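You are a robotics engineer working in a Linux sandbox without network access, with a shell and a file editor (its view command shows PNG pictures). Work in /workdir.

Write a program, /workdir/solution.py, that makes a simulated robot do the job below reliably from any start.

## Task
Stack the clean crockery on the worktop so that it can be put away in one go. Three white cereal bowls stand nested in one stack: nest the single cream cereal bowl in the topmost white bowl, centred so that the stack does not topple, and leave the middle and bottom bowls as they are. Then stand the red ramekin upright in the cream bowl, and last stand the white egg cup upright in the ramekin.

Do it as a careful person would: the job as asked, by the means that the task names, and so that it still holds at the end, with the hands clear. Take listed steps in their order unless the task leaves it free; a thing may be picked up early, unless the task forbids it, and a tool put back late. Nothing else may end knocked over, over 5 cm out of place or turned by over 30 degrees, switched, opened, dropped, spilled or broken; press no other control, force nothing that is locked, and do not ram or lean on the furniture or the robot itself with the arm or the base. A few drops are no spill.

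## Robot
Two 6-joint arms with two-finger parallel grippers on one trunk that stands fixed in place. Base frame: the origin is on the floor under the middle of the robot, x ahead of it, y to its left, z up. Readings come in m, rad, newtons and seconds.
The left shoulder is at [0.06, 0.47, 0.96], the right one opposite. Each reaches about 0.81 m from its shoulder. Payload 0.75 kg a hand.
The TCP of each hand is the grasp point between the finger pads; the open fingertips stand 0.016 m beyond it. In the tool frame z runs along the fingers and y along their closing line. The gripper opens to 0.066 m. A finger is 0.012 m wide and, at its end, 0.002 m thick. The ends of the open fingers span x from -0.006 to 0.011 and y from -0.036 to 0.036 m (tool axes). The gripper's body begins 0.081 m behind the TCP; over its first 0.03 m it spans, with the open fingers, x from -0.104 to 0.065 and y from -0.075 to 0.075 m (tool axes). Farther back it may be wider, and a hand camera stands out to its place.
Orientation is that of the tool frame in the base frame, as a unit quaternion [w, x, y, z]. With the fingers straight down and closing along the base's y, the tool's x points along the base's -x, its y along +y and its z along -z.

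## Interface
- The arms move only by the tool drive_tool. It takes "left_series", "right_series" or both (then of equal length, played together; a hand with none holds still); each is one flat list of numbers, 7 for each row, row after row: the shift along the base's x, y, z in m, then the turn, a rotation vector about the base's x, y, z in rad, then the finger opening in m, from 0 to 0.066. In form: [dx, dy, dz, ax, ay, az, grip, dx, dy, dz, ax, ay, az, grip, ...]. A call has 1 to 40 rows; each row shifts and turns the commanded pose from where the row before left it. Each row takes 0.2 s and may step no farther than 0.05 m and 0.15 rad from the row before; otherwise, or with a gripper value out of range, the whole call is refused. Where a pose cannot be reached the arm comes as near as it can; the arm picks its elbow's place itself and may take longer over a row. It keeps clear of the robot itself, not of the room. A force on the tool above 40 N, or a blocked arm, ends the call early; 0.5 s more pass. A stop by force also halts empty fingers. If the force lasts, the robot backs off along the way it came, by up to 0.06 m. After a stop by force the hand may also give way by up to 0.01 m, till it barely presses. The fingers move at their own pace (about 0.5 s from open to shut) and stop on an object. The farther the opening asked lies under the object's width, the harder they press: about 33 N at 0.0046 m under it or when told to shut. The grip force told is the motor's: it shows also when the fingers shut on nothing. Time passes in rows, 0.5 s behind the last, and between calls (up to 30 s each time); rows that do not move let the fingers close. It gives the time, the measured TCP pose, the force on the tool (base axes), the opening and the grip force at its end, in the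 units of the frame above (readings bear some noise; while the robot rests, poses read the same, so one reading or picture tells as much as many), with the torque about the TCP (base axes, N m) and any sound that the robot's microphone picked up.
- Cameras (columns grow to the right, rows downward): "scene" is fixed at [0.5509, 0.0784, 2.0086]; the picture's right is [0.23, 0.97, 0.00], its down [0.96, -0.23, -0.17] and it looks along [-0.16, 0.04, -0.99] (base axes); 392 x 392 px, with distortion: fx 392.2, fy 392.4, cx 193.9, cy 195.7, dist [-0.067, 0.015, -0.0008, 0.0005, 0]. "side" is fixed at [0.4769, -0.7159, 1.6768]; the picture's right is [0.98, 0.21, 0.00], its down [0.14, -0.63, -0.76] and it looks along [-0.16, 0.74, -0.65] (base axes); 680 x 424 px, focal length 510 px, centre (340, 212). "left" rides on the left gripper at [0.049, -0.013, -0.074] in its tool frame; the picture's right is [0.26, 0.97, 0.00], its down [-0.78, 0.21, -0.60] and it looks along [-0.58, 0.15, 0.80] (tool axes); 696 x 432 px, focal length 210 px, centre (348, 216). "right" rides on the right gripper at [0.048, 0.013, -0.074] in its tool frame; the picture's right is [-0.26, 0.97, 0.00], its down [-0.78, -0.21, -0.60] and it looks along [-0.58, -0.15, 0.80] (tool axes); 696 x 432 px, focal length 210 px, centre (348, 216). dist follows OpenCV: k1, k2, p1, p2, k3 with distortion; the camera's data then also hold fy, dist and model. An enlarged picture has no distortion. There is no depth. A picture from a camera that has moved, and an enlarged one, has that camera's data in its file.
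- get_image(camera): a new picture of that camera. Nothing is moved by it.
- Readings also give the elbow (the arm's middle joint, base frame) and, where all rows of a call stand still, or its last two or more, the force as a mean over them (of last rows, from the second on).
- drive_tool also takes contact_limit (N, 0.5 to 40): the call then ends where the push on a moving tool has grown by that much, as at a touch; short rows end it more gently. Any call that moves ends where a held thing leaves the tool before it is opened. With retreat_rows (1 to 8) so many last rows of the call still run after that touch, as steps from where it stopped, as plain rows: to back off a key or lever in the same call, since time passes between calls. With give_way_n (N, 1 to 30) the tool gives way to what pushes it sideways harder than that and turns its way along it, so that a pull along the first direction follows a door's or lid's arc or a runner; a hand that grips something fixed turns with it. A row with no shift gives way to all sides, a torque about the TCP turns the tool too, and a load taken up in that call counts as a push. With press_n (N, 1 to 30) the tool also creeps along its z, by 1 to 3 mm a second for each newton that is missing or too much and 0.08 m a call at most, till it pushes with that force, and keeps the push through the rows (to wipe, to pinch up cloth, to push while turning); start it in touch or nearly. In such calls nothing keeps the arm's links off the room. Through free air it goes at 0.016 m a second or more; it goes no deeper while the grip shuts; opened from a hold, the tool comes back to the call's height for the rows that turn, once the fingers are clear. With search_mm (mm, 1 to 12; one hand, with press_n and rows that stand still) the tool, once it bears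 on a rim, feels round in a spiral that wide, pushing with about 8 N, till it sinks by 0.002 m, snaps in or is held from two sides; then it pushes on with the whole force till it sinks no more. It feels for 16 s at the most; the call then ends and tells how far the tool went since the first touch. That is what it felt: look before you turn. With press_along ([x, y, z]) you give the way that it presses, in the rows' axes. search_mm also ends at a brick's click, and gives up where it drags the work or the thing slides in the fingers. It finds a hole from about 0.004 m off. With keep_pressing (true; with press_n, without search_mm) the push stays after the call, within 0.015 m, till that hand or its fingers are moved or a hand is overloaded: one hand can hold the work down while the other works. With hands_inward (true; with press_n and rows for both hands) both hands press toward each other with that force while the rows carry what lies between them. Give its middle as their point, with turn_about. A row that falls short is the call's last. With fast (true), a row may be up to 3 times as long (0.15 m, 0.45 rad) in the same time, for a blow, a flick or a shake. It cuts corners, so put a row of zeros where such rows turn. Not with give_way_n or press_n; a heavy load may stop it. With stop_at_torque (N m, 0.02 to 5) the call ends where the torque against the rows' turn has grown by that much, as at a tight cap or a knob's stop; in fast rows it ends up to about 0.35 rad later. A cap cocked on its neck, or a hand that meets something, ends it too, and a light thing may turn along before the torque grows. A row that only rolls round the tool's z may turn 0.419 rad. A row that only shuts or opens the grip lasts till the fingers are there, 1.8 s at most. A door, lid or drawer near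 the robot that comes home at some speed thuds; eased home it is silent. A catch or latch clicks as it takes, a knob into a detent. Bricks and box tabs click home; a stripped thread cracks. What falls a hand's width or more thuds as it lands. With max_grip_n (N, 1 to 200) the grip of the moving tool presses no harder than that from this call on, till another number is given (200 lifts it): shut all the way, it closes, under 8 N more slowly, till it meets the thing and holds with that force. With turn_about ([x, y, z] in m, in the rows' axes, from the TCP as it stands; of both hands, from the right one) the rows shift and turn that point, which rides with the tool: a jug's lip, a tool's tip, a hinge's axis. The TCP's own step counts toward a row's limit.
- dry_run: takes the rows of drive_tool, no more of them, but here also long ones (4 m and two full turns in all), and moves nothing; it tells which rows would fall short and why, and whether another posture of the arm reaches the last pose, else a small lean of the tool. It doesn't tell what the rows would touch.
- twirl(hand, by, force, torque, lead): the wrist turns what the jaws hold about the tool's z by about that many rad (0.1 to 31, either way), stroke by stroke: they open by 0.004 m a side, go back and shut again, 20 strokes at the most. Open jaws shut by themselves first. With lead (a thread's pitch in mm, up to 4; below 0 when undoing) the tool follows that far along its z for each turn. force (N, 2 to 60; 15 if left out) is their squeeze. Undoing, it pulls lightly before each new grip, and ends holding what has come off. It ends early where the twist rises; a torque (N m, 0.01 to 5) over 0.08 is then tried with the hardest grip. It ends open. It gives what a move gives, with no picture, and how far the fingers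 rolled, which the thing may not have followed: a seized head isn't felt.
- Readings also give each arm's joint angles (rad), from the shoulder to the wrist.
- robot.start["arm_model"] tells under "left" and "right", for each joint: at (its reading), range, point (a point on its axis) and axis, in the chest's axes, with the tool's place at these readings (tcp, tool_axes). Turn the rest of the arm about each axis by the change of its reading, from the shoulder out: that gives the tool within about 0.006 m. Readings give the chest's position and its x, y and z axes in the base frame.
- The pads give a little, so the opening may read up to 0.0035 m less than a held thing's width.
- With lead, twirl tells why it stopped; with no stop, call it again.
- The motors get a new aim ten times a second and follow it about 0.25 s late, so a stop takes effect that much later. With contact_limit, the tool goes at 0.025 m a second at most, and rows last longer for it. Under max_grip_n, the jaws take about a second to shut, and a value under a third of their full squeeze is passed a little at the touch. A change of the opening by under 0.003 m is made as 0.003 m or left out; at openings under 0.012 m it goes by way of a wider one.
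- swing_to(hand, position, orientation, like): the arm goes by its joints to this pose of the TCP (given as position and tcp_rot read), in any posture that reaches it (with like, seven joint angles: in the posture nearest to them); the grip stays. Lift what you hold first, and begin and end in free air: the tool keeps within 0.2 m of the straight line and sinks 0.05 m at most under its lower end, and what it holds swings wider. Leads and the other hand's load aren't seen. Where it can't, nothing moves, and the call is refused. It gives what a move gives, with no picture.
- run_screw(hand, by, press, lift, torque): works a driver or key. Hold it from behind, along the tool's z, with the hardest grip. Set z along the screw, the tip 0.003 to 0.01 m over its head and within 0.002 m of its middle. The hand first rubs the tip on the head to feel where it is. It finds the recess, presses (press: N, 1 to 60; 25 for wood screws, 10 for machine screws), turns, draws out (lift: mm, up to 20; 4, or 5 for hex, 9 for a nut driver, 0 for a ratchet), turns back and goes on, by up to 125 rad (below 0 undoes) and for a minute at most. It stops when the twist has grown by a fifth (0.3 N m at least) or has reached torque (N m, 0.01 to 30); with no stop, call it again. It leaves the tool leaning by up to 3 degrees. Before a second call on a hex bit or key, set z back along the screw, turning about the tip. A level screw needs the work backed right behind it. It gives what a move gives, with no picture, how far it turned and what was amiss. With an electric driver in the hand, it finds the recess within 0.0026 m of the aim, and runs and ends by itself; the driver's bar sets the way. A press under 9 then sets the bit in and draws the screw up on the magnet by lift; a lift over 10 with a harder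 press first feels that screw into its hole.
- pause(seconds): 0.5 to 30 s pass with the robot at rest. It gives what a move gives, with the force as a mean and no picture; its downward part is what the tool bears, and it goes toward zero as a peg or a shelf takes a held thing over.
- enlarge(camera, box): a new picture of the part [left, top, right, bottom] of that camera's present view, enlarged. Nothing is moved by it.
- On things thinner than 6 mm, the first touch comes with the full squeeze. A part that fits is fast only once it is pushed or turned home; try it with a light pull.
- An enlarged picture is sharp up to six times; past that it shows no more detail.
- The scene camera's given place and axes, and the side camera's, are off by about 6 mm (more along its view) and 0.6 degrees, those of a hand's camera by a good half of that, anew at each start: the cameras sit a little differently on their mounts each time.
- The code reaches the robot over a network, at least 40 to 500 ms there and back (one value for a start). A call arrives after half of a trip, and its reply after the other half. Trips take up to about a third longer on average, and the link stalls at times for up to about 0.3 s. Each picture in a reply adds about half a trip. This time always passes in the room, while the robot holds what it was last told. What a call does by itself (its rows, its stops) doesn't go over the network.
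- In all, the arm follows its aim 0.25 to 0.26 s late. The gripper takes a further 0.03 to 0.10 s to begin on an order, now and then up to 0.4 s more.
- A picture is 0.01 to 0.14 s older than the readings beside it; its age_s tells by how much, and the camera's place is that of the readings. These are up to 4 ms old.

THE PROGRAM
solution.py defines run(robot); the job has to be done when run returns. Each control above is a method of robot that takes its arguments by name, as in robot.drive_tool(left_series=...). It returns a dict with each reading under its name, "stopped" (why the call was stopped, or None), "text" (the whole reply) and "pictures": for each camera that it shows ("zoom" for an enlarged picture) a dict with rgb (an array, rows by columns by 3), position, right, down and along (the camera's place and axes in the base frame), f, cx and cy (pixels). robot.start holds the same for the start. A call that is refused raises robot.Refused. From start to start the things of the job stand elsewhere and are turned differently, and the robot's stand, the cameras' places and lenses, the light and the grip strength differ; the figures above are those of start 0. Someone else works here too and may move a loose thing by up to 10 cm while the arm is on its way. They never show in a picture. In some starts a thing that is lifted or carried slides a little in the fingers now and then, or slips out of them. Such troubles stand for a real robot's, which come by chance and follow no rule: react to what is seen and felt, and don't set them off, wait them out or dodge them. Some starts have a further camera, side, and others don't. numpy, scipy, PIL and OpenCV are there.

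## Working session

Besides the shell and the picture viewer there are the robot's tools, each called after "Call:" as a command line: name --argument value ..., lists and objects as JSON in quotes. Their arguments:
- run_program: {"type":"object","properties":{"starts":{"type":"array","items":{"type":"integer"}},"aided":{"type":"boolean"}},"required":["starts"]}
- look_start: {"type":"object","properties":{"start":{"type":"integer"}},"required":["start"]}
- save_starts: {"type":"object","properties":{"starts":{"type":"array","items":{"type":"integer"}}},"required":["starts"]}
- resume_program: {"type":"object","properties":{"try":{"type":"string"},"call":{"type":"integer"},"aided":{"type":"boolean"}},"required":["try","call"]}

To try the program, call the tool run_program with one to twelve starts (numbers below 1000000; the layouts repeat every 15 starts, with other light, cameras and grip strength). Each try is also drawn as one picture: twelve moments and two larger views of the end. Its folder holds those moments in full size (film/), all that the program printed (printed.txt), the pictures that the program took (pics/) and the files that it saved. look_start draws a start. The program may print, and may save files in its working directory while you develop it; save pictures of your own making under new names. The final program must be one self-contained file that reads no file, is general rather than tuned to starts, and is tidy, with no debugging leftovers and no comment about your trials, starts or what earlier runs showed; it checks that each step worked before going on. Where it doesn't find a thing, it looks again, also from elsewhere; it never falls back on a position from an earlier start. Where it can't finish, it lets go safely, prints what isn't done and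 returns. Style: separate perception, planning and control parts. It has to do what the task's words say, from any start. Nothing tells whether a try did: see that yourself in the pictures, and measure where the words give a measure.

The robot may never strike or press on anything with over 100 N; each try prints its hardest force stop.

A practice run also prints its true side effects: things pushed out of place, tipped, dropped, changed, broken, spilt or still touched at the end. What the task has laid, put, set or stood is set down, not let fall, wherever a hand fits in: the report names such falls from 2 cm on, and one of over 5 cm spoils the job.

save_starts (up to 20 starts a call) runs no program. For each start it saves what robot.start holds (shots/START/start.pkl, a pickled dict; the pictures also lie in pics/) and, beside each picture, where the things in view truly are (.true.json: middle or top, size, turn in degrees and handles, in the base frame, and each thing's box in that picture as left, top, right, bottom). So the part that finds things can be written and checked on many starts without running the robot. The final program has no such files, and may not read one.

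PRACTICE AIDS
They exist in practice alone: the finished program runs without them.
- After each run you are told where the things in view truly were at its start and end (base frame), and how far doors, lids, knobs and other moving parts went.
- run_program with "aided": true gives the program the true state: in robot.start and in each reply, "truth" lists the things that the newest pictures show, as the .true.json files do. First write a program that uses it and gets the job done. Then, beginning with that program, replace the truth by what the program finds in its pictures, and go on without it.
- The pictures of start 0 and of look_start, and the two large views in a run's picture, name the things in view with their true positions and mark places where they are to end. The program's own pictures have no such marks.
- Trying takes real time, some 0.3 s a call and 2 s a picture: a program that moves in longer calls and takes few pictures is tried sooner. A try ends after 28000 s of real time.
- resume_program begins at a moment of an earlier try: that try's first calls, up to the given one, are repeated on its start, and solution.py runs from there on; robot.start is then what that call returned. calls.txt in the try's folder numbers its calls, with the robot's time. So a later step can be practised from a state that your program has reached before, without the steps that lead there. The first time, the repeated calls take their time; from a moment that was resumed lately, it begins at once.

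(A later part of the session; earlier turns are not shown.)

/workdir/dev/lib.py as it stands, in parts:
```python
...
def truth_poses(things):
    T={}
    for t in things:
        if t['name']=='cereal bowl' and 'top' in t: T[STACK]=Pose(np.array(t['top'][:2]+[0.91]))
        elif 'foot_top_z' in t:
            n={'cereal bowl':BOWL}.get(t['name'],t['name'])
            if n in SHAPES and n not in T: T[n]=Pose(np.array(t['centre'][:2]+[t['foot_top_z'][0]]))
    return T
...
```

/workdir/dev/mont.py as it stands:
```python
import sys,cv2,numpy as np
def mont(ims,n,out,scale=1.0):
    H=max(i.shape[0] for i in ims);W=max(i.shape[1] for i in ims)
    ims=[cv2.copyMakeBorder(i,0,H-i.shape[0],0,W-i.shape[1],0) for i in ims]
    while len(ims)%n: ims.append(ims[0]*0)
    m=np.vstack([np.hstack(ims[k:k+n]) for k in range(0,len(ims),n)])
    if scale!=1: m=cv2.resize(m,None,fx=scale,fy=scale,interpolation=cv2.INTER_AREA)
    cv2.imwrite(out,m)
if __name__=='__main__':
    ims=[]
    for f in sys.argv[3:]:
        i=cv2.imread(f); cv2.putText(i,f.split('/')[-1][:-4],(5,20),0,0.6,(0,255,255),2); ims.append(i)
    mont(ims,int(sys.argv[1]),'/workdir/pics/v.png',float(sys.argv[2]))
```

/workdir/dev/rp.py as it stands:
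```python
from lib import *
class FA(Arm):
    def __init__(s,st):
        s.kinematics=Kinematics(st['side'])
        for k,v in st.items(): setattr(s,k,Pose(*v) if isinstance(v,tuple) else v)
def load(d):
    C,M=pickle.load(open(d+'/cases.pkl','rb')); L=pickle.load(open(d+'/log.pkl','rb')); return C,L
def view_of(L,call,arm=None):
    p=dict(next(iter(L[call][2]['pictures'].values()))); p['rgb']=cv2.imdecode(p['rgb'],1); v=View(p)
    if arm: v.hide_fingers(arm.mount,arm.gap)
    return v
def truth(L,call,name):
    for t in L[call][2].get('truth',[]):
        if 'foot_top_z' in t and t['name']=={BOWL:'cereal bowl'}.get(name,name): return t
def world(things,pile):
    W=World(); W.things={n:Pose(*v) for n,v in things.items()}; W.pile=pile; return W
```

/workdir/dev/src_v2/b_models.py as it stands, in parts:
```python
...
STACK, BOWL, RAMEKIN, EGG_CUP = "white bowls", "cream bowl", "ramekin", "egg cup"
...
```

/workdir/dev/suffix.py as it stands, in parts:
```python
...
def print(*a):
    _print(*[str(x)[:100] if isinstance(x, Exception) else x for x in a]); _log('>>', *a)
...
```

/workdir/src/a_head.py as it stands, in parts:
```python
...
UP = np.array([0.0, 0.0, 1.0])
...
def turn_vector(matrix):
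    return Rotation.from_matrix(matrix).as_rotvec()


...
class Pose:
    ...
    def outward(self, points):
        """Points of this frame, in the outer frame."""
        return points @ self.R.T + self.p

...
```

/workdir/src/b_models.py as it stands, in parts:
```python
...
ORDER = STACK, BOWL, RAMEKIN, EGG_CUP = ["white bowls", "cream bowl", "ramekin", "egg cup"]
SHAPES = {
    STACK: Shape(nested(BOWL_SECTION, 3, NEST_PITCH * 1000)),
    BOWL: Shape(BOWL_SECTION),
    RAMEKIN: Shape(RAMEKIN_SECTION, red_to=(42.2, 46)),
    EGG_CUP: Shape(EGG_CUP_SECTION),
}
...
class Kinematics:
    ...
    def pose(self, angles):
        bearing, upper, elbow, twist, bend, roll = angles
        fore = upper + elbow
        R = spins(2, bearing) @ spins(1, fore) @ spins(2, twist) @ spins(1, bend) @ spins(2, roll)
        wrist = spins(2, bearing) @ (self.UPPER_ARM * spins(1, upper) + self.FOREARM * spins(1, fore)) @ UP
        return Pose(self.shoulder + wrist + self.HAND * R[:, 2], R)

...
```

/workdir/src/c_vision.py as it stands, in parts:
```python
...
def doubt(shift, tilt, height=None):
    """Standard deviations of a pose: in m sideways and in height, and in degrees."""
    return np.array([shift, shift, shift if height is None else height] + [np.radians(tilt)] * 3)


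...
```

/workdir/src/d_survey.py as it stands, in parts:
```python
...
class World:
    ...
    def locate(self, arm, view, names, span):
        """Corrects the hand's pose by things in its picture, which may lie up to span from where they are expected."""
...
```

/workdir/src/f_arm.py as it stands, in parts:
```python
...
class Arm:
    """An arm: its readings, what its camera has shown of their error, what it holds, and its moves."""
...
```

```bash
cd /workdir; sed -n '/t113 PICK/,/PICK ramekin/p' runs/019_start86/dev.txt | cut -c1-220 | tail -52
```

```text
P25 grip True cream 0.94/116 fits 1 centre [ 539.1  -31.6 1108. ] tilt 7.1 slid [-0.   0.1  0. ] [ 0.3 -0.1  0.2] depth 15.9 TRUE [ 527.  -32. 1106.] tilt 7
P25 locate True white 0.93/58 fits 1 offset [ 6.9 -7.4 -2.2] change [-5.5 -9.  -0.9] twist [4.2 2.4 0.7] 
   #63 t143 l rows 11 want [  7.5   5.7 -42.3] miss [-2.3 -0.1  0.6]  [ 522.4   45.3 1089.9] gap 3.2 f 33 F [-13.  12.  -8.]  
P26 grip True cream 0.95/108 fits 1 centre [ 537.3  -32.2 1058.4] tilt 0.1 slid [ 0.1  0.  -0.2] [ 0.1 -0.   0.1] depth 16.1 TRUE [ 530.  -26. 1062.] tilt 5
P26 locate True white 0.81/68 fits 5 offset [ 7.9 -6.3 -2.5] change [ 1.1  1.2 -0.3] twist [4.9 2.7 0.8] 
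   #65 t147 l rows 8 want [  1.1  -1.8 -22.9] miss [  2.1  -2.2 -13. ]  [ 525.7   41.9 1053.5] gap 3.2 f 33 F [ 25. -24.   4.]  
P27 grip True cream 0.97/106 fits 1 centre [ 541.1  -33.8 1021. ] tilt 1.3 slid [ 0.1  0.  -0.2] [ 0.1 -0.1  0. ] depth 16.3 TRUE [ 533.  -29. 1025.] tilt 5
P27 locate True white 0.80/75 fits 5 offset [ 6.  -1.  -2.9] change [-1.9  5.3 -0.4] twist [5.  3.2 0.7] 
   #67 t150 l rows 3 want [-0.2 -3.8 -2.3] miss [0.  0.6 3. ]  [ 525.6   39.4 1054. ] gap 2.9 f 33 F [ 24. -23.   5.]  
P28 grip True cream 0.97/107 fits 1 centre [ 539.5  -31.7 1020.8] tilt 0.9 slid [-0.1 -0.2  0.5] [0.9 0.4 0.4] depth 15.8 TRUE [ 534.  -34. 1025.] tilt 6
P28 locate True white 0.75/74 fits 5 offset [ 5.7 -1.1 -2.8] change [-0.3 -0.2  0. ] twist [5.1 3.3 0.7] 
   #69 t153 l rows 3 want [ 0.4 -0.6 -4.3] miss [-0.3 -1.   4.9]  [ 525.5   38.1 1054.1] gap 2.9 f 33 F [ 20. -20.   5.]  
P29 grip True cream 0.97/104 fits 1 centre [ 539.1  -33.6 1021.9] tilt 0.3 slid [-0.  -0.1  0.1] [ 0.1  0.1 -0. ] depth 15.6 TRUE [ 534.  -35. 1026.] tilt 7
P29 locate True white 0.74/73 fits 5 offset [ 6.8 -1.7 -2.8] change [ 1.1 -0.6  0. ] twist [5.2 3.4 0.7] 
   #71 t156 l rows 3 want [-0.6  1.2 -4. ] miss [ 0.  -0.8  4.3]  [ 524.7   38.9 1053.9] gap 2.9 f 34 F [ 22. -22.   7.]  
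P30 grip True cream 0.97/110 fits 1 centre [ 540.1  -33.7 1022.3] tilt 0.9 slid [ 0.  -0.1  0.1] [ 0.1  0.  -0. ] depth 15.6 TRUE [ 534.  -35. 1027.] tilt 7
P30 locate True white 0.73/79 fits 5 offset [ 6.9 -1.6 -2.8] change [0.  0.1 0. ] twist [5.2 3.4 0.7] 
   #73 t160 l rows 3 want [-0.3  0.5 -3.8] miss [0.9 1.1 3.6]  [ 525.5   40.7 1053.4] gap 2.9 f 33 F [ 5. -6.  4.]  
P31 grip True cream 0.96/111 fits 1 centre [ 540.1  -31.5 1021.2] tilt 0.5 slid [-0.  -0.   0.1] [0.2 0.1 0. ] depth 15.5 TRUE [ 534.  -33. 1026.] tilt 7
P31 locate True white 0.70/82 fits 5 offset [ 6.8 -2.9 -2.8] change [-0.1 -1.4  0. ] twist [5.2 3.5 0.7] 
   #75 t163 l rows 3 d [-0.7 -0.1 -3.5] [0.1 0.4 0.1] g0 -> [ 525.3   41.5 1053.1] gap 2.9 f 33 F [ 15. -15.  12.]  
   #76 t164 l rows 1 d [ 1.3  0.5 19.4] [0. 0. 0.] g0 -> [ 522.8   43.5 1065.2] gap 2.9 f 33 F [-21.  19. -13.]  
P32 grip True cream 0.96/108 fits 1 centre [ 537.6  -29.8 1032.3] tilt 0.8 slid [ 0. -0.  0.] [0.1 0.1 0. ] depth 15.5 TRUE [ 531.  -30. 1037.] tilt 6
P32 locate True white 0.71/78 fits 5 offset [ 6.9 -3.1 -2.7] change [ 0.1 -0.2  0.1] twist [5.2 3.6 0.7] 
   #78 t168 l rows 6 want [  1.7  -2.6 -10.2] miss [ 1.4 -1.7  3.6]  [ 525.9   39.4 1058.5] gap 2.9 f 33 F [ 15. -14.   4.]  
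P33 grip True cream 0.96/105 fits 1 centre [ 540.7  -34.4 1026.6] tilt 0.4 slid [-0. -0.  0.] [-0.1  0.1 -0. ] depth 15.4 TRUE [ 534.  -34. 1031.] tilt 7
P33 locate True white 0.72/81 fits 5 offset [ 6.8 -2.6 -2.6] change [-0.   0.5  0.1] twist [5.4 3.7 0.7] 
   #80 t171 l rows 3 d [0. 0. 0.] [0. 0. 0.] g14 -> [ 525.    38.7 1059. ] gap 13.9 f 0 F [ 3. -4. -2.]  
   #81 t173 l rows 10 want [ 0.2 13.6 37.6] miss [ 1.8 -2.3 -0.9]  [ 527.    50.  1095.7] gap 13.9 f 0 F [ 0. -0. -8.]  
P34 locate True white 0.70/74 fits 5 offset [ 4.7 -5.2 -2.5] change [-2.1 -2.6  0.1] twist [5.3 3.6 0.5] 
P34 measure True cream 0.49/102 fits 4 centre [ 533.2  -29.1 1022.4] tilt 5.1 off seat [-8.4  5.6  5.1] TRUE [ 532.  -32. 1018.] tilt 0
   #83 t177 l rows 7 want [ 0.  0. 45.] miss [ 1.2 -1.2 -0.6]  [ 528.2   49.4 1140. ] gap 13.9 f 0 F [ 0.  0. -9.]  
P35 locate True white 0.79/51 fits 5 offset [  5.2 -12.3  -2.2] change [ 0.5 -7.   0.3] twist [4.2 2.6 0.5] 
P35 measure True cream 0.72/74 fits 4 centre [ 535.4  -31.4 1023.1] tilt 6.3 off seat [-4.2  5.1  5.9] TRUE [ 532.  -32. 1018.] tilt 0
>> Setback: the cream bowl doesn't stand in the pile as it should
   #85 t186 l rows 31 want [-241.6  490.1   29.8] miss [-2.   2.  -1.9]  [ 284.5  542.1 1167.5] gap 13.9 f 0 F [-5. -3. -4.]  
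P36 survey missing ['cream bowl'] {'ramek': [435.0, -176.0, 0], 'egg c': [569.0, -256.0, 0]} ['TRUE [ 532.  -32. 1018.] tilt 0', 'TRUE [ 427. -175.  933.] tilt 0', 'TRUE [ 559. -254.  941.] tilt 0']
   #87 t191 l rows 9 want [-77.1 113.6   1.9] miss [ 0.6 -1.   0.3]  [ 208.   654.7 1169.7] gap 13.9 f 0 F [-5. -8. -9.]  
   #88 t194 r rows 9 want [ -80.  -114.8    0.2] miss [ 1.7 -0.8 -2.8]  [ 209.1 -656.5 1166.6] gap 66.1 f 0 F [ -5.   8. -10.]  
P37 survey missing ['cream bowl'] {} ['TRUE [ 532.  -32. 1018.] tilt 0']
P38 survey missing ['cream bowl'] {} ['TRUE [ 532.  -32. 1018.] tilt 0']
   #91 t198 l rows 9 want [  78.5 -114.6   -0.3] miss [0.1 1.7 1. ]  [ 286.6  541.8 1170.4] gap 13.9 f 0 F [-8. -1. -7.]  
   #92 t203 r rows 20 want [276.3 513.2 -49.3] miss [-2.1 -5.4 17.1]  [ 483.3 -148.7 1134.4] gap 66.1 f 0 F [6. 2. 8.]  
   #93 t205 r rows 7 want [  2.1   5.4 -17.1] miss [  1.6   1.5 -11.5]  [ 487.  -141.8 1105.8] gap 66.1 f 0 F [-0. -1.  5.]  
   #94 t207 r rows 6 want [-1.6 -1.5 11.5] miss [ 0.9  2.1 -6.1]  [ 486.3 -141.2 1111.2] gap 66.1 f 0 F [ 0.  2. -8.]  
P39 locate True white 0.94/119 fits 3 offset [ 9.2  2.1 -5.4] change [ 9.2  2.1 -5.4] twist [-2.6  0.7 -1.1] 
P39 measure True cream 0.98/96 fits 1 centre [ 541.6  -35.  1019.3] tilt 0.9 off seat [ 2.4 -2.7  1.9] TRUE [ 532.  -32. 1018.] tilt 0
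   #96 t213 r rows 20 want [-199.2 -398.9   58.7] miss [ 0.3  1.5 -0.5]  [ 286.8 -538.6 1168.9] gap 66.1 f 0 F [10. -2.  6.]  
P40 survey missing [] {'ramek': [435.0, -176.0, 0], 'egg c': [569.0, -256.0, 0]} ['TRUE [ 427. -175.  933.] tilt 0', 'TRUE [ 559. -254.  941.] tilt 0']
   #98 t230 r rows 19 want [ 104.   388.8 -125.2] miss [-1.6 -1.  -0.7]  [ 389.2 -150.8 1043. ] gap 33.9 f 0 F [1. 1. 7.]  
P41 locate True ramek 0.81/199 fits 1 offset [10.8  5.5 -4.6] change [1.6 3.5 0.8] twist [-2.7  0.3 -1. ] 
>> t230 PICK ramekin right cost 11.1 depth 18 skew 30
```

```bash
cd /workdir; grep -E "^P|^>>" runs/019_start86/dev.txt | cut -c1-200 | head -42; python3 dev/mont.py 2 1 runs/019_start86/f025_loc.jpg runs/019_start86/f026_loc.jpg runs/019_start86/f029_loc.jpg runs/019_start86/f035_loc.jpg
```

```text
P1 survey missing [] {'white': [539.0, -33.0, 0], 'cream': [604.0, 229.0, 0], 'ramek': [435.0, -176.0, 0], 'egg c': [569.0, -256.0, 0]} ['TRUE [594. 227. 944.] tilt 0', 'TRUE [ 427. -175.  933.] tilt 
P2 locate True cream 0.98/127 fits 1 offset [10.1  1.5 -4.7] change [10.1  1.5 -4.7] twist [0.2 1.3 1. ] 
>> t21 PICK cream bowl left cost 5.6 depth 18 skew -30
P3 locate True cream 0.99/149 fits 1 offset [10.4  1.4 -4.5] change [ 0.4 -0.   0.1] twist [0.3 1.2 1. ] 
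P4 locate True cream 0.97/189 fits 1 offset [10.7  1.6 -3.9] change [0.2 0.1 0.6] twist [0.5 1.  1. ] 
P5 grip True cream 0.98/138 fits 1 centre [603.5 229.4 944. ] tilt 0.1 slid [-0.3 -2.  -0.2] [ 0.3 -0.1  0.8] depth 17.3 TRUE [594. 228. 944.] tilt 0
P6 grip True cream 0.97/130 fits 1 centre [600.9 233.7 974.2] tilt 8.0 slid [-0.5 -0.6 -0.4] [1.9 0.6 2.2] depth 17.2 TRUE [591. 232. 974.] tilt 8
P7 grip True cream 0.98/112 fits 6 centre [544.1 148.1 982.6] tilt 4.8 slid [-2.7 -0.3  4.4] [1.5 4.4 1.1] depth 12.3 TRUE [534. 147. 982.] tilt 5
>> Setback: the cream bowl has slid down the fingers
P8 grip True cream 0.98/124 fits 1 centre [543.5 148.5 982.7] tilt 5.0 slid [-0.  -0.4 -0.1] [-0.2  0.2  0.2] depth 12.2 TRUE [534. 147. 982.] tilt 5
P9 grip True cream 0.97/113 fits 1 centre [494.5 208.1 972.3] tilt 1.0 slid [-0.6  0.1  0.7] [-1.   0.3 -0.3] depth 11.5 TRUE [485. 205. 971.] tilt 2
P10 grip True cream 0.97/124 fits 1 centre [494.8 210.  953.7] tilt 0.2 slid [-0.3 -0.   0.6] [-0.2  0.3 -0.1] depth 10.9 TRUE [485. 207. 953.] tilt 1
P11 locate True cream 0.99/130 fits 1 offset [ 7.5  3.4 -4. ] change [-3.1  1.9 -0.1] twist [0.3 1.2 0.9] 
P12 survey missing [] {'cream': [496.0, 205.0, 0], 'ramek': [435.0, -176.0, 0], 'egg c': [569.0, -256.0, 0]} ['TRUE [488. 204. 944.] tilt 0', 'TRUE [ 427. -175.  933.] tilt 0', 'TRUE [ 559. -254.  941
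P13 locate True cream 1.00/129 fits 1 offset [10.3  2.1 -2.6] change [ 2.8 -1.3  1.4] twist [0.9 0.9 0.8] 
>> t74 PICK cream bowl left cost 5.7 depth 18 skew -30
P14 locate True cream 1.00/146 fits 1 offset [11.3  2.1 -1.7] change [0.9 0.  0.9] twist [1.  1.  0.8] 
P15 locate True cream 0.99/185 fits 1 offset [11.4  2.2 -0.8] change [0.2 0.1 0.9] twist [1.  1.  0.8] 
P16 grip True cream 0.99/129 fits 1 centre [495.  205.7 943.3] tilt 0.3 slid [-0.8 -2.7  0. ] [-0.3 -0.3  1. ] depth 16.9 TRUE [486. 204. 944.] tilt 0
P17 grip True cream 0.99/131 fits 1 centre [491.1 206.4 978.8] tilt 4.2 slid [ 0.2 -0.5 -0.4] [-0.6 -0.1 -0.2] depth 17.1 TRUE [482. 205. 979.] tilt 4
>> Setback: left arm: stopped in row 8 (left hand): the held thing left the tool; the commanded pose is now the measured one
P18 survey missing [] {'cream': [475.0, 244.0, 0], 'ramek': [435.0, -176.0, 0], 'egg c': [569.0, -256.0, 0]} ['TRUE [466. 244. 944.] tilt 0', 'TRUE [ 427. -175.  933.] tilt 0', 'TRUE [ 559. -254.  941
P19 locate True cream 1.00/133 fits 1 offset [11.2  1.7 -2.6] change [-0.3 -0.5 -1.8] twist [0.8 0.8 0.8] 
>> t113 PICK cream bowl left cost 5.7 depth 18 skew -30
P20 locate True cream 0.99/146 fits 1 offset [11.8  1.8 -2.1] change [0.6 0.1 0.5] twist [1.  0.7 0.8] 
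P21 locate True cream 0.98/179 fits 1 offset [12.4  1.6 -1.3] change [ 0.6 -0.2  0.8] twist [1.  0.8 0.8] 
P22 grip True cream 0.98/140 fits 1 centre [474.3 245.  943.8] tilt 0.2 slid [ 0.3 -2.2  0.1] [ 0.4 -0.3 -0.1] depth 16.0 TRUE [465. 245. 944.] tilt 0
P23 grip True cream 0.97/138 fits 1 centre [472.3 245.4 979.7] tilt 3.3 slid [ 0.1 -0.4  0.1] [-1.3  0.4 -0.8] depth 15.9 TRUE [462. 245. 980.] tilt 3
P24 grip True cream 0.97/100 fits 1 centre [499.4 157.3 983.8] tilt 0.8 slid [-0.1  0.   0. ] [0.2 0.1 0.1] depth 15.9 TRUE [486. 155. 982.] tilt 2
P25 grip True cream 0.94/116 fits 1 centre [ 539.1  -31.6 1108. ] tilt 7.1 slid [-0.   0.1  0. ] [ 0.3 -0.1  0.2] depth 15.9 TRUE [ 527.  -32. 1106.] tilt 7
P25 locate True white 0.93/58 fits 1 offset [ 6.9 -7.4 -2.2] change [-5.5 -9.  -0.9] twist [4.2 2.4 0.7] 
P26 grip True cream 0.95/108 fits 1 centre [ 537.3  -32.2 1058.4] tilt 0.1 slid [ 0.1  0.  -0.2] [ 0.1 -0.   0.1] depth 16.1 TRUE [ 530.  -26. 1062.] tilt 5
P26 locate True white 0.81/68 fits 5 offset [ 7.9 -6.3 -2.5] change [ 1.1  1.2 -0.3] twist [4.9 2.7 0.8] 
P27 grip True cream 0.97/106 fits 1 centre [ 541.1  -33.8 1021. ] tilt 1.3 slid [ 0.1  0.  -0.2] [ 0.1 -0.1  0. ] depth 16.3 TRUE [ 533.  -29. 1025.] tilt 5
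P27 locate True white 0.80/75 fits 5 offset [ 6.  -1.  -2.9] change [-1.9  5.3 -0.4] twist [5.  3.2 0.7] 
P28 grip True cream 0.97/107 fits 1 centre [ 539.5  -31.7 1020.8] tilt 0.9 slid [-0.1 -0.2  0.5] [0.9 0.4 0.4] depth 15.8 TRUE [ 534.  -34. 1025.] tilt 6
P28 locate True white 0.75/74 fits 5 offset [ 5.7 -1.1 -2.8] change [-0.3 -0.2  0. ] twist [5.1 3.3 0.7] 
P29 grip True cream 0.97/104 fits 1 centre [ 539.1  -33.6 1021.9] tilt 0.3 slid [-0.  -0.1  0.1] [ 0.1  0.1 -0. ] depth 15.6 TRUE [ 534.  -35. 1026.] tilt 7
P29 locate True white 0.74/73 fits 5 offset [ 6.8 -1.7 -2.8] change [ 1.1 -0.6  0. ] twist [5.2 3.4 0.7] 
P30 grip True cream 0.97/110 fits 1 centre [ 540.1  -33.7 1022.3] tilt 0.9 slid [ 0.  -0.1  0.1] [ 0.1  0.  -0. ] depth 15.6 TRUE [ 534.  -35. 1027.] tilt 7
P30 locate True white 0.73/79 fits 5 offset [ 6.9 -1.6 -2.8] change [0.  0.1 0. ] twist [5.2 3.4 0.7] 
P31 grip True cream 0.96/111 fits 1 centre [ 540.1  -31.5 1021.2] tilt 0.5 slid [-0.  -0.   0.1] [0.2 0.1 0. ] depth 15.5 TRUE [ 534.  -33. 1026.] tilt 7
```

View /workdir/pics/v.png

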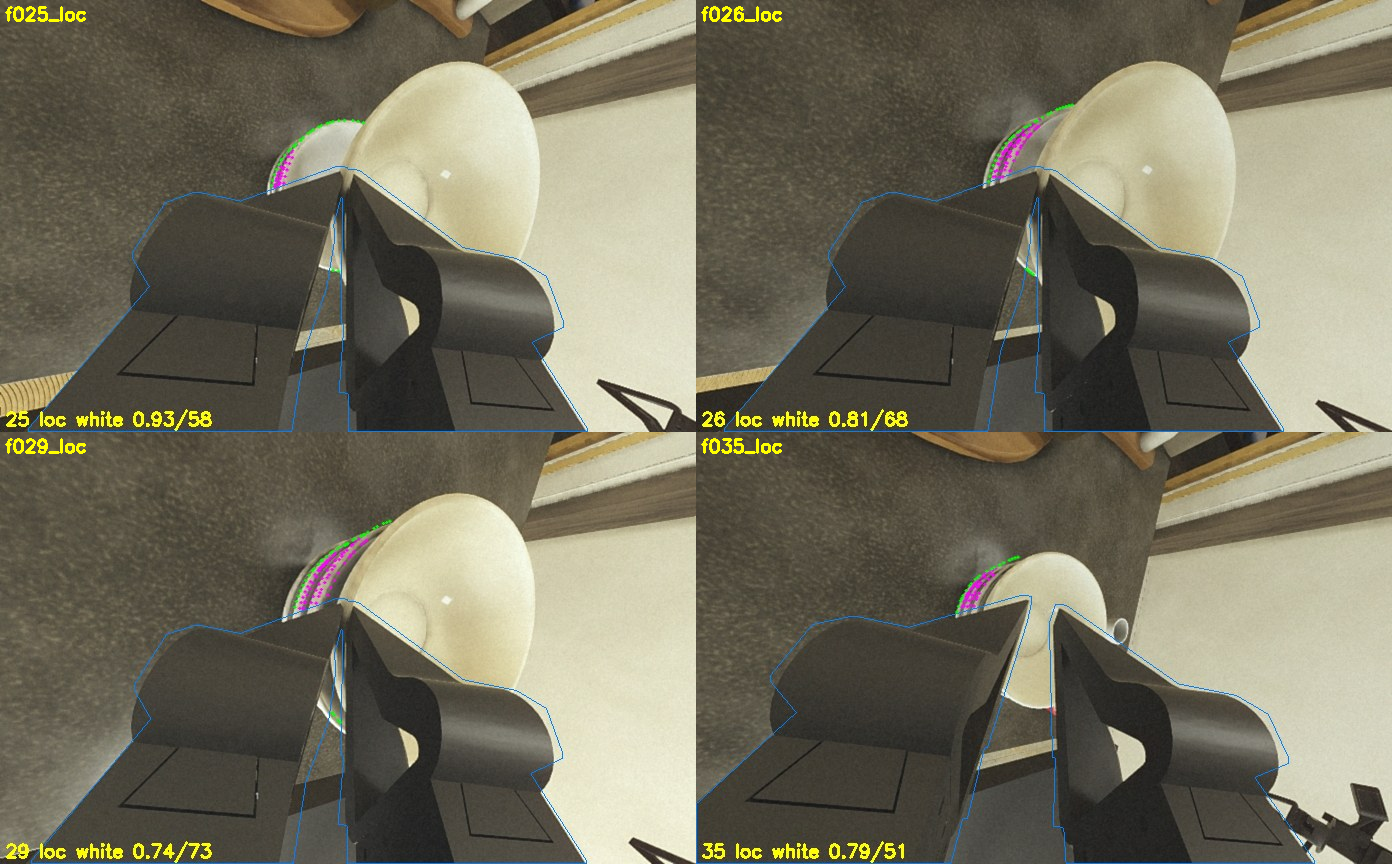

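```bash
cd /workdir; cat > dev/t32.py <<'E'
# errors of pile locates with a held thing, against truth, as logged
from rp import *
import re,os
rows=[]
for d in sorted(glob.glob('/workdir/runs/0*')):
    if not os.path.exists(d+'/cases.pkl') or int(os.path.basename(d)[:3])<9: continue
    try: C,L=load(d)
    except Exception as e: continue
    prev=None
    for k,(kind,i,call,st,things,pile,a) in enumerate(C):
        if kind=='locate' and st.get('held') and STACK in a[0]+pile and a[0]!=[st['held']]:
            nxt=next((c for c in C[k+1:] if c[0] in('grip','locate','measure')),None)
            if nxt is None: continue
            arm=FA(st); t0=arm.twist; arm.offset,arm.twist=nxt[3]['offset'],nxt[3]['twist']
            name=arm.held; t=truth(L,call,name); T=truth_poses(L[call][2].get('truth',[]))
            if not t or STACK not in T: continue
            b=(arm.pose@arm.grip); c=b.outward(SHAPES[name].height/2*UP)-things[STACK][0]
            e=(c-(np.array(t['centre'])-T[STACK].p))*1e3
            rows.append((os.path.basename(d),i,name,a[1],e,np.degrees(b.tilt)-t['tilt'],np.degrees(turn_vector(arm.twist@t0.T)),c[2]))
pickle.dump(rows,open('/workdir/dev/t32.pkl','wb'))
for name in ORDER[1:]:
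    for first in (True,False):
        R=[r for r in rows if r[2]==name and (r[3]>0.02)==first]
        E=np.array([r[4] for r in R]); W=np.array([r[6] for r in R]); Tl=np.array([r[5] for r in R])
        print(name,'first' if first else 'later',len(R),'err rms',np.sqrt((E**2).mean(0)),'max',abs(E).max(0),'tilt rms %.1f max %.1f'%(np.sqrt((Tl**2).mean()),abs(Tl).max()),'dtwist rms',np.sqrt((W**2).mean(0)),'max',abs(W).max(0))
for r in rows:
    if np.linalg.norm(r[4][:2])>4.5 or abs(r[4][2])>4.5 or abs(r[5])>3: print(r[0],r[1],r[2],r[3],r[4],'%.1f'%r[5],r[6])
E
cd dev; time python3 t32.py | head -70
```

```text
cream bowl first 62 err rms [2.4 5.5 2.3] max [12.5 39.6  6.1] tilt rms 1.1 max 4.6 dtwist rms [0.6 0.9 0.1] max [3.1 2.9 0.1]
cream bowl later 260 err rms [2.3 5.9 2.3] max [12.2 39.   6.2] tilt rms 1.8 max 6.8 dtwist rms [0.1 0.2 0. ] max [0.7 0.7 0.2]
ramekin first 52 err rms [1.6 4.4 1.1] max [ 5.5 30.1  3.2] tilt rms 0.8 max 3.3 dtwist rms [0.5 0.8 0.1] max [1.  2.3 0.3]
ramekin later 208 err rms [1.3 4.6 1.3] max [ 6.5 30.8  4.9] tilt rms 0.9 max 3.7 dtwist rms [0.2 0.2 0. ] max [1.5 0.9 0.1]
egg cup first 37 err rms [2.2 2.1 1. ] max [6.2 5.4 2.7] tilt rms 1.7 max 4.0 dtwist rms [0.6 0.8 0. ] max [1.5 1.8 0.1]
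egg cup later 163 err rms [1.2 1.4 1.5] max [5.  4.3 5. ] tilt rms 2.7 max 8.9 dtwist rms [0.2 0.3 0. ] max [1.  0.8 0. ]
009_start20 41 egg cup 0.04 [-2.5 -4.1  0.1] -1.8 [0.1 0.1 0. ]
009_start20 42 egg cup 0.012 [-2.9 -3.8  0.3] -1.9 [ 0. -0.  0.]
009_start29 32 cream bowl 0.04 [-0.5  1.9  4.5] 1.7 [ 0.2  2.1 -0.1]
009_start29 33 cream bowl 0.012 [-1.5  1.5  4.4] -3.9 [ 0.   0.4 -0. ]
009_start29 34 cream bowl 0.012 [-1.4  0.8  4.5] -4.6 [ 0.1  0.  -0. ]
009_start29 35 cream bowl 0.012 [-2.3 -0.4  5.1] -5.6 [ 0.3 -0.4  0.1]
009_start29 36 cream bowl 0.012 [-3.3 -0.7  5.1] -4.7 [ 0.3 -0.3  0. ]
010_start10 37 cream bowl 0.012 [-1.8  6.9  1.7] -0.8 [ 0.  0. -0.]
010_start10 52 ramekin 0.04 [ 4.5 -5.4  1.3] 0.9 [ 0.7 -1.9 -0.3]
010_start10 53 ramekin 0.012 [ 4.8 -5.9  1.3] -1.5 [ 0.1 -0.3 -0. ]
010_start10 54 ramekin 0.012 [ 3.6 -4.4  3.2] -1.5 [ 0.3 -0.6  0. ]
010_start10 55 ramekin 0.012 [ 4.6 -4.   3.5] -0.1 [ 1.5 -0.2 -0. ]
010_start10 56 ramekin 0.012 [ 4.7 -2.2  4.4] -2.7 [1.  0.9 0.1]
010_start10 57 ramekin 0.012 [ 4.3 -2.6  4.9] -3.6 [0.2 0.5 0. ]
010_start4 14 cream bowl 0.04 [ 5.  -5.9 -4.9] 1.8 [0.3 2.  0.1]
010_start4 15 cream bowl 0.012 [ 4.6 -5.1 -4.9] -3.0 [-0.1 -0.1  0. ]
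010_start4 16 cream bowl 0.012 [ 3.3 -4.  -4.4] -2.6 [-0.  -0.2 -0.1]
010_start4 32 cream bowl 0.04 [-1.2  5.4 -6.1] -0.4 [-0.3  0.2  0.1]
010_start4 33 cream bowl 0.012 [-0.9  5.2 -5.9] -3.6 [-0.1  0.   0. ]
010_start4 34 cream bowl 0.012 [-1.5  9.  -5.4] -3.0 [ 0.3 -0.6  0.2]
010_start4 35 cream bowl 0.012 [-1.3  7.3 -5.2] -3.5 [-0.1 -0.3 -0.1]
010_start4 36 cream bowl 0.012 [-1.5  6.3 -5.4] -3.0 [ 0.  -0.1 -0. ]
010_start4 37 cream bowl 0.012 [-1.   5.3 -4.8] -2.5 [-0.  -0.2 -0. ]
010_start4 47 ramekin 0.04 [-3.   5.4 -3.2] -0.2 [-0.7 -0.7  0.1]
010_start4 48 ramekin 0.012 [-3.   4.9 -2.1] -0.7 [-0.1 -0.2  0. ]
010_start4 49 ramekin 0.012 [-2.2  4.8 -2.6] -1.1 [-0.4  0.5  0.1]
010_start4 50 ramekin 0.012 [-2.6  4.  -2.1] -1.5 [ 0.   0.4 -0. ]
010_start4 51 ramekin 0.012 [-2.2  3.9 -2.2] -1.7 [0.  0.1 0. ]
011_start10 15 cream bowl 0.012 [-3.9  5.5  4.3] 1.8 [ 0.1 -0.  -0. ]
011_start10 16 cream bowl 0.012 [-4.1  5.9  4.6] -2.6 [ 0.2 -0.  -0. ]
011_start10 17 cream bowl 0.012 [-3.9  5.4  3.6] -2.6 [ 0.1 -0.  -0. ]
011_start10 18 cream bowl 0.012 [-3.2  4.3  2.3] -2.8 [ 0.2 -0.  -0. ]
011_start10 19 cream bowl 0.012 [-2.2  4.9  3.3] -2.1 [ 0. -0. -0.]
011_start10 20 cream bowl 0.012 [-2.6  4.3  1.8] -1.6 [ 0.1 -0.  -0. ]
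011_start10 33 cream bowl 0.04 [12.5 39.6 -5.2] -4.6 [0.1 0.6 0.1]
011_start10 34 cream bowl 0.012 [12.2 39.  -5.2] -3.4 [-0. -0. -0.]
011_start10 35 cream bowl 0.012 [11.6 37.3 -5.2] -4.7 [-0.   0.4 -0.1]
011_start10 36 cream bowl 0.012 [11.5 35.  -6.2] -4.4 [-0.1  0.1 -0.1]
011_start10 37 cream bowl 0.012 [11.1 34.7 -5.8] -4.4 [ 0. -0.  0.]
011_start10 38 cream bowl 0.012 [11.3 31.8 -5.4] -4.7 [-0.  -0.1 -0.1]
011_start10 39 cream bowl 0.012 [10.9 29.9 -4.6] -4.5 [-0.  -0.1 -0.1]
011_start10 40 cream bowl 0.012 [ 9.9 29.  -4.8] -4.4 [ 0. -0.  0.]
011_start10 50 ramekin 0.04 [ 5.5 30.1 -0.8] 3.3 [-0.4  2.3 -0. ]
011_start10 51 ramekin 0.012 [ 6.5 30.8 -1.6] -2.3 [0.  0.2 0. ]
011_start10 52 ramekin 0.012 [ 4.5 29.9 -1.5] -2.6 [-0.3  0.2  0. ]
011_start10 53 ramekin 0.012 [ 3.4 27.8 -1.2] -2.1 [-0.6  0.2  0. ]
011_start10 54 ramekin 0.012 [ 3.7 27.5 -1.4] -2.6 [-0.1  0.2 -0. ]
011_start10 55 ramekin 0.012 [ 3.  27.  -1.6] -3.7 [-0.1  0.1  0. ]
011_start4 14 cream bowl 0.04 [ 5.2 -4.9 -4.1] -0.7 [0.2 1.9 0.1]
011_start4 15 cream bowl 0.012 [ 4.4 -4.4 -4.6] -2.8 [-0.  -0.2  0. ]
012_start4 14 cream bowl 0.04 [ 4.8 -4.2 -3.7] -0.7 [0.2 1.7 0.1]
012_start4 15 cream bowl 0.012 [ 3.6 -2.9 -4.3] -2.8 [-0.1 -0.3 -0.1]
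013_start48 50 egg cup 0.012 [-1.1 -1.3  2.1] -3.7 [-0.1  0.2  0. ]
013_start48 51 egg cup 0.012 [-0.4 -1.9  1.6] -3.9 [-0.1  0.2  0. ]
014_start10 85 egg cup 0.012 [ 0.3  0.7 -0.3] -3.2 [-0.5 -0.2  0. ]
014_start4 17 cream bowl 0.04 [ 5.8 -4.6 -4.2] -1.0 [-0.   1.8  0.1]
014_start4 65 egg cup 0.012 [ 1.1 -0.2 -4.8] 2.9 [-0.2  0.2  0. ]
014_start4 66 egg cup 0.012 [ 0.4 -0.3 -4.6] -3.3 [-0.1 -0.2  0. ]
016_start5 74 egg cup 0.012 [-0.2 -1.1  2.3] -3.3 [ 0.3  0.7 -0. ]
016_start5 75 egg cup 0.012 [-0.7 -1.4  1.9] -3.5 [ 0.2  0.5 -0. ]
016_start5 76 egg cup 0.012 [-0.5 -1.3  2.6] -4.7 [0.  0.2 0. ]
017_start12 61 egg cup 0.04 [-1.4 -4.8 -0.1] -1.1 [-0.4 -0.2 -0.1]
017_start5 67 egg cup 0.012 [-0.2 -0.7  2.2] -3.7 [-0.   0.3  0. ]
018_start56 36 egg cup 0.04 [-6.1 -2.6 -0.3] 1.4 [-0.3 -1.8  0.1]
real	0m4.290s
user	0m1.813s
sys	0m1.603s
```

```bash
cd /workdir/dev; cat > t33.py <<'E'
import pickle,numpy as np
np.set_printoptions(precision=1,suppress=True,linewidth=200)
rows=[r for r in pickle.load(open('t32.pkl','rb')) if r[0][:3] in('009','013','018','019')]
for name in ('cream bowl','ramekin','egg cup'):
    for first in (True,False):
        R=[r for r in rows if r[2]==name and (r[3]>0.02)==first]
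        E=np.array([r[4] for r in R]); W=np.array([r[6] for r in R]); Tl=np.array([r[5] for r in R])
        print(name,'first' if first else 'later',len(R),'err rms',np.sqrt((E**2).mean(0)),'max',abs(E).max(0),'tilt rms %.1f max %.1f'%(np.sqrt((Tl**2).mean()),abs(Tl).max()),'dtwist rms',np.sqrt((W**2).mean(0)),'max',abs(W).max(0))
seen={}
for r in rows:
    if np.linalg.norm(r[4][:2])>4.5 or abs(r[4][2])>4.5 or abs(r[5])>3.5: seen.setdefault((r[0],r[2]),[]).append(r)
for k,v in seen.items(): print(k,len(v),v[0][1],v[0][4],'%.1f'%v[0][5],v[0][6],'|',v[-1][1],v[-1][4],'%.1f'%v[-1][5])
E
python3 t33.py; cd ..; python3 dev/t26.py 019; cat dev/t26.py
```

```text
cream bowl first 39 err rms [1.5 1.9 1.8] max [4.  5.6 4.6] tilt rms 0.9 max 3.9 dtwist rms [0.7 0.9 0.1] max [3.1 2.9 0.1]
cream bowl later 147 err rms [1.3 1.2 2. ] max [5.1 5.1 5.1] tilt rms 1.9 max 6.8 dtwist rms [0.1 0.2 0. ] max [0.7 0.7 0.1]
ramekin first 33 err rms [1.3 0.7 1.1] max [2.6 2.  2.2] tilt rms 0.5 max 1.1 dtwist rms [0.5 0.5 0.1] max [1.  1.5 0.2]
ramekin later 127 err rms [0.8 0.6 1. ] max [2.2 1.5 2.3] tilt rms 0.7 max 1.9 dtwist rms [0.2 0.2 0. ] max [1.1 0.8 0.1]
egg cup first 31 err rms [2.4 2.1 1.1] max [6.2 5.4 2.7] tilt rms 1.6 max 4.0 dtwist rms [0.6 0.8 0. ] max [1.5 1.8 0.1]
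egg cup later 139 err rms [1.3 1.3 1.4] max [5.  4.3 5. ] tilt rms 2.7 max 8.9 dtwist rms [0.2 0.3 0. ] max [1.  0.8 0. ]
('009_start20', 'egg cup') 2 41 [-2.5 -4.1  0.1] -1.8 [0.1 0.1 0. ] | 42 [-2.9 -3.8  0.3] -1.9
('009_start29', 'cream bowl') 5 32 [-0.5  1.9  4.5] 1.7 [ 0.2  2.1 -0.1] | 36 [-3.3 -0.7  5.1] -4.7
('013_start48', 'egg cup') 2 50 [-1.1 -1.3  2.1] -3.7 [-0.1  0.2  0. ] | 51 [-0.4 -1.9  1.6] -3.9
('018_start56', 'egg cup') 2 36 [-6.1 -2.6 -0.3] 1.4 [-0.3 -1.8  0.1] | 37 [-5.  -0.8  1.1] -1.0
('018_start57', 'egg cup') 2 40 [-0.7 -1.7  2. ] -4.4 [-0.   0.4 -0. ] | 41 [-0.5 -1.7  1.4] -4.8
('018_start62', 'egg cup') 1 50 [-0.4 -1.4  1.1] -3.9 [ 0.1  0.2 -0. ] | 50 [-0.4 -1.4  1.1] -3.9
('018_start64', 'cream bowl') 5 29 [ 3.8 -5.6 -4.6] 3.9 [0.2 2.9 0.1] | 34 [ 1.6 -2.  -3.9] -3.5
('018_start64', 'egg cup') 1 59 [ 6.2  3.5 -2.5] 1.4 [-1.4  0.6  0.1] | 59 [ 6.2  3.5 -2.5] 1.4
('018_start65', 'cream bowl') 1 8 [ 3.1 -3.3 -1.9] -0.9 [-0.4  1.8  0.1] | 8 [ 3.1 -3.3 -1.9] -0.9
('018_start71', 'egg cup') 4 62 [-0.8 -2.  -3.2] 3.6 [-0.7  0.4  0. ] | 65 [-0.7 -1.7 -3.6] -8.4
('019_start75', 'egg cup') 1 49 [ 0.2 -5.4 -1.2] -0.4 [-0.5 -1.7 -0.1] | 49 [ 0.2 -5.4 -1.2] -0.4
('019_start78', 'egg cup') 4 50 [ 0.7 -1.6 -3.5] 3.7 [-0.1  0.3  0. ] | 53 [ 0.9 -1.7 -3.1] -7.6
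('019_start82', 'cream bowl') 1 8 [ 4.  -3.1 -0.9] 2.0 [-0.6  2.1 -0.1] | 8 [ 4.  -3.1 -0.9] 2.0
('019_start82', 'egg cup') 2 41 [-0.8  0.5 -0.6] -3.5 [-0.1  0.  -0. ] | 42 [ 0.   0.8 -0.2] -3.8
('019_start86', 'cream bowl') 9 25 [-3.5 -4.3 -3.1] -0.5 [ 3.1  1.7 -0.1] | 33 [-3.6  3.1 -4.6] -6.6
('019_start87', 'egg cup') 8 48 [-0.5 -0.5  0.6] -4.0 [-0.4  0.6  0. ] | 55 [ 0.2 -0.4  1.4] -4.7
('019_start98', 'egg cup') 2 38 [ 1.7 -0.6 -4.9] 5.0 [ 0.  0. -0.] | 39 [ 0.5 -0.1 -5. ] -8.9
019_start101 cer 1mm/0° | 019_start75 cer 1mm/0° ram 1mm/1° egg 3mm/1° | 019_start78 cer 1mm/0° ram 1mm/1° egg 4mm/1° | 019_start82 cer 0mm/0° ram 1mm/2° egg 3mm/2° | 019_start83 cer 1mm/0° ram 1mm/0° egg 1mm/0° | 019_start86 cer 4mm/0° ram 3mm/1° egg 4mm/1° | 019_start87 cer 1mm/0° ram 1mm/0° egg 6mm/0° | 019_start98 cer 1mm/0° ram 1mm/1° egg 5mm/1° | from rp import *
import os
for d in sorted(sum((glob.glob('/workdir/runs/'+p+'_*') for p in sys.argv[1:]),[])):
    if not os.path.exists(d+'/log.pkl'): continue
    L=pickle.load(open(d+'/log.pkl','rb')); T={}
    for n,k,r in L:
        for t in r.get('truth',[]) if r.get('pictures') else []:
            if 'foot_top_z' in t and t['name'] in ('cereal bowl','ramekin','egg cup') and t['centre'][2]>1.005: T[t['name']]=t
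            if t['name']=='cereal bowl' and 'top' in t: S=np.array(t['top'][:2])
    print(d.split('/')[-1],' '.join(f"{n[:3]} {np.linalg.norm(np.array(t['centre'][:2])-S)*1e3:.0f}mm/{t['tilt']}°" for n,t in T.items()),end=' | ')
```

```bash
cd /workdir/dev; cat > t34.py <<'E'
# replay placing sequences with other priors
from rp import *
import os
mode=sys.argv[1]
exec(open('/workdir/dev/t34_modes.py').read())
rows=[]
for d in sorted(glob.glob('/workdir/runs/0*')):
    if not os.path.exists(d+'/cases.pkl') or os.path.basename(d)[:3] not in ('009','013','018','019'): continue
    C,L=load(d); state=None
    for k,(kind,i,call,st,things,pile,a) in enumerate(C):
        if kind=='locate' and st.get('held') and a[0]!=[st['held']] and st['held'] in sys.argv[2:]:
            arm=FA(st); name=arm.held
            if a[1]<0.02 and state: arm.offset,arm.twist,arm.checked_at=state
            t0=arm.twist; W=world(things,pile); ok=W.locate(arm,view_of(L,call,arm),*a); state=arm.offset,arm.twist,arm.checked_at
            t=truth(L,call,name); T=truth_poses(L[call][2].get('truth',[]))
            if not t or STACK not in T: continue
            b=(arm.pose@arm.grip); c=b.outward(SHAPES[name].height/2*UP)-things[STACK][0]
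            e=(c-(np.array(t['centre'])-T[STACK].p))*1e3
            rows.append((os.path.basename(d),i,name,a[1],e,np.degrees(b.tilt)-t['tilt'],np.degrees(turn_vector(arm.twist@t0.T)),ok))
print('==',mode)
for name in sys.argv[2:]:
    for first in (True,False):
        R=[r for r in rows if r[2]==name and (r[3]>0.02)==first]
        E=np.array([r[4] for r in R]); W=np.array([r[6] for r in R]); Tl=np.array([r[5] for r in R])
        print(name,'first' if first else 'later',len(R),'fail',sum(not r[7] for r in R),'err rms',np.sqrt((E**2).mean(0)),'max',abs(E).max(0),'tilt rms %.1f max %.1f'%(np.sqrt((Tl**2).mean()),abs(Tl).max()),'dtwist rms',np.sqrt((W**2).mean(0)),'max',abs(W).max(0))
seen={}
for r in rows:
    if np.linalg.norm(r[4][:2])>4.5 or abs(r[4][2])>4.5 or (abs(r[5])>3.5 and r[2]!=EGG_CUP): seen.setdefault((r[0],r[2]),[]).append(r)
for k,v in seen.items(): print(k,len(v),v[0][1],v[0][4],'%.1f'%v[0][5],v[0][6],'|',v[-1][1],v[-1][4],'%.1f'%v[-1][5])
E
cat > t34_modes.py <<'E'
def mk(a,b,c,cap):
    def d(self):
        if self.checked_at is None: return doubt(0.015, 4.0, 0.005)
        gone = np.linalg.norm(self.read.p - self.checked_at.p)
        turned = np.linalg.norm(turn_vector(self.read.R @ self.checked_at.R.T))
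        return doubt(0.0015 + 0.06 * gone + 0.003 * turned, min(a + b * gone + c * turned, cap), min(0.001 + 0.015 * gone + 0.002 * turned, 0.005))
    Arm.doubt=d
if mode!='base': mk(*map(float,mode.split(',')))
E
export OMP_NUM_THREADS=1 OPENBLAS_NUM_THREADS=1
(timeout 560 python3 t34.py 0.3,2,0.4,1.0 "cream bowl" > /tmp/a.txt &  timeout 560 python3 t34.py 0.15,1,0.2,0.5 "cream bowl" > /tmp/b.txt; wait); cat /tmp/a.txt /tmp/b.txt
```

```text
== 0.3,2,0.4,1.0
cream bowl first 39 fail 6 err rms [1.4 1.1 1.7] max [5.9 3.2 5.9] tilt rms 0.5 max 1.1 dtwist rms [0.2 0.2 0. ] max [0.5 0.4 0. ]
cream bowl later 147 fail 2 err rms [1.3 0.8 1.5] max [6.2 3.  6.1] tilt rms 0.9 max 3.3 dtwist rms [0.1 0.  0. ] max [0.3 0.1 0. ]
('009_start29', 'cream bowl') 6 32 [-5.9 -1.7  5.9] -0.6 [ 0.2 -0.2  0. ] | 38 [-4.9  1.   3.5] 0.3
== 0.15,1,0.2,0.5
cream bowl first 39 fail 5 err rms [1.3 1.2 1.7] max [5.7 3.6 5.7] tilt rms 0.4 max 1.1 dtwist rms [0.1 0.1 0. ] max [0.1 0.2 0. ]
cream bowl later 147 fail 1 err rms [1.3 0.8 1.5] max [6.1 3.2 5.9] tilt rms 0.9 max 3.4 dtwist rms [0. 0. 0.] max [0.1 0.  0. ]
('009_start29', 'cream bowl') 6 32 [-5.7 -1.4  5.7] -0.5 [ 0.1 -0.1  0. ] | 38 [-4.8  1.1  3.4] 0.4
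```

```bash
cd /workdir/dev; cat >> t34.py <<'E'
print('fails',[(r[0],r[1]) for r in rows if not r[7]])
E
export OMP_NUM_THREADS=1 OPENBLAS_NUM_THREADS=1
(timeout 570 python3 t34.py base "cream bowl" > /tmp/a.txt &  timeout 570 python3 t34.py 0.3,2,0.4,1.0 "cream bowl" ramekin > /tmp/b.txt; wait); cat /tmp/a.txt /tmp/b.txt
```

```text
== base
cream bowl first 39 fail 5 err rms [1.5 1.9 1.8] max [4.  5.6 4.6] tilt rms 0.9 max 3.9 dtwist rms [0.7 0.9 0.1] max [3.1 2.9 0.1]
cream bowl later 147 fail 1 err rms [1.3 1.2 2. ] max [5.1 5.1 5.1] tilt rms 1.9 max 6.8 dtwist rms [0.1 0.2 0. ] max [0.7 0.7 0.1]
('009_start29', 'cream bowl') 5 32 [-0.5  1.9  4.5] 1.7 [ 0.2  2.1 -0.1] | 36 [-3.3 -0.7  5.1] -4.7
('018_start64', 'cream bowl') 5 29 [ 3.8 -5.6 -4.6] 3.9 [0.2 2.9 0.1] | 34 [ 1.6 -2.  -3.9] -3.5
('018_start65', 'cream bowl') 1 8 [ 3.1 -3.3 -1.9] -0.9 [-0.4  1.8  0.1] | 8 [ 3.1 -3.3 -1.9] -0.9
('019_start82', 'cream bowl') 1 8 [ 4.  -3.1 -0.9] 2.0 [-0.6  2.1 -0.1] | 8 [ 4.  -3.1 -0.9] 2.0
('019_start86', 'cream bowl') 9 25 [-3.5 -4.3 -3.1] -0.5 [ 3.1  1.7 -0.1] | 33 [-3.6  3.1 -4.6] -6.6
fails [('009_start26', 9), ('009_start6', 11), ('009_start6', 22), ('009_start6', 33), ('009_start6', 44), ('009_start6', 55)]
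== 0.3,2,0.4,1.0
cream bowl first 39 fail 6 err rms [1.4 1.1 1.7] max [5.9 3.2 5.9] tilt rms 0.5 max 1.1 dtwist rms [0.2 0.2 0. ] max [0.5 0.4 0. ]
cream bowl later 147 fail 2 err rms [1.3 0.8 1.5] max [6.2 3.  6.1] tilt rms 0.9 max 3.3 dtwist rms [0.1 0.  0. ] max [0.3 0.1 0. ]
ramekin first 33 fail 0 err rms [1.1 0.7 1.1] max [2.7 2.1 2.3] tilt rms 0.4 max 0.9 dtwist rms [0.2 0.2 0. ] max [0.6 0.5 0. ]
ramekin later 127 fail 0 err rms [0.7 0.7 1.1] max [1.8 2.2 2.3] tilt rms 0.5 max 1.4 dtwist rms [0.1 0.1 0. ] max [0.2 0.4 0. ]
('009_start29', 'cream bowl') 6 32 [-5.9 -1.7  5.9] -0.6 [ 0.2 -0.2  0. ] | 38 [-4.9  1.   3.5] 0.3
fails [('009_start26', 9), ('009_start6', 11), ('009_start6', 22), ('009_start6', 33), ('009_start6', 44), ('009_start6', 55), ('009_start6', 66), ('009_start6', 67)]
```

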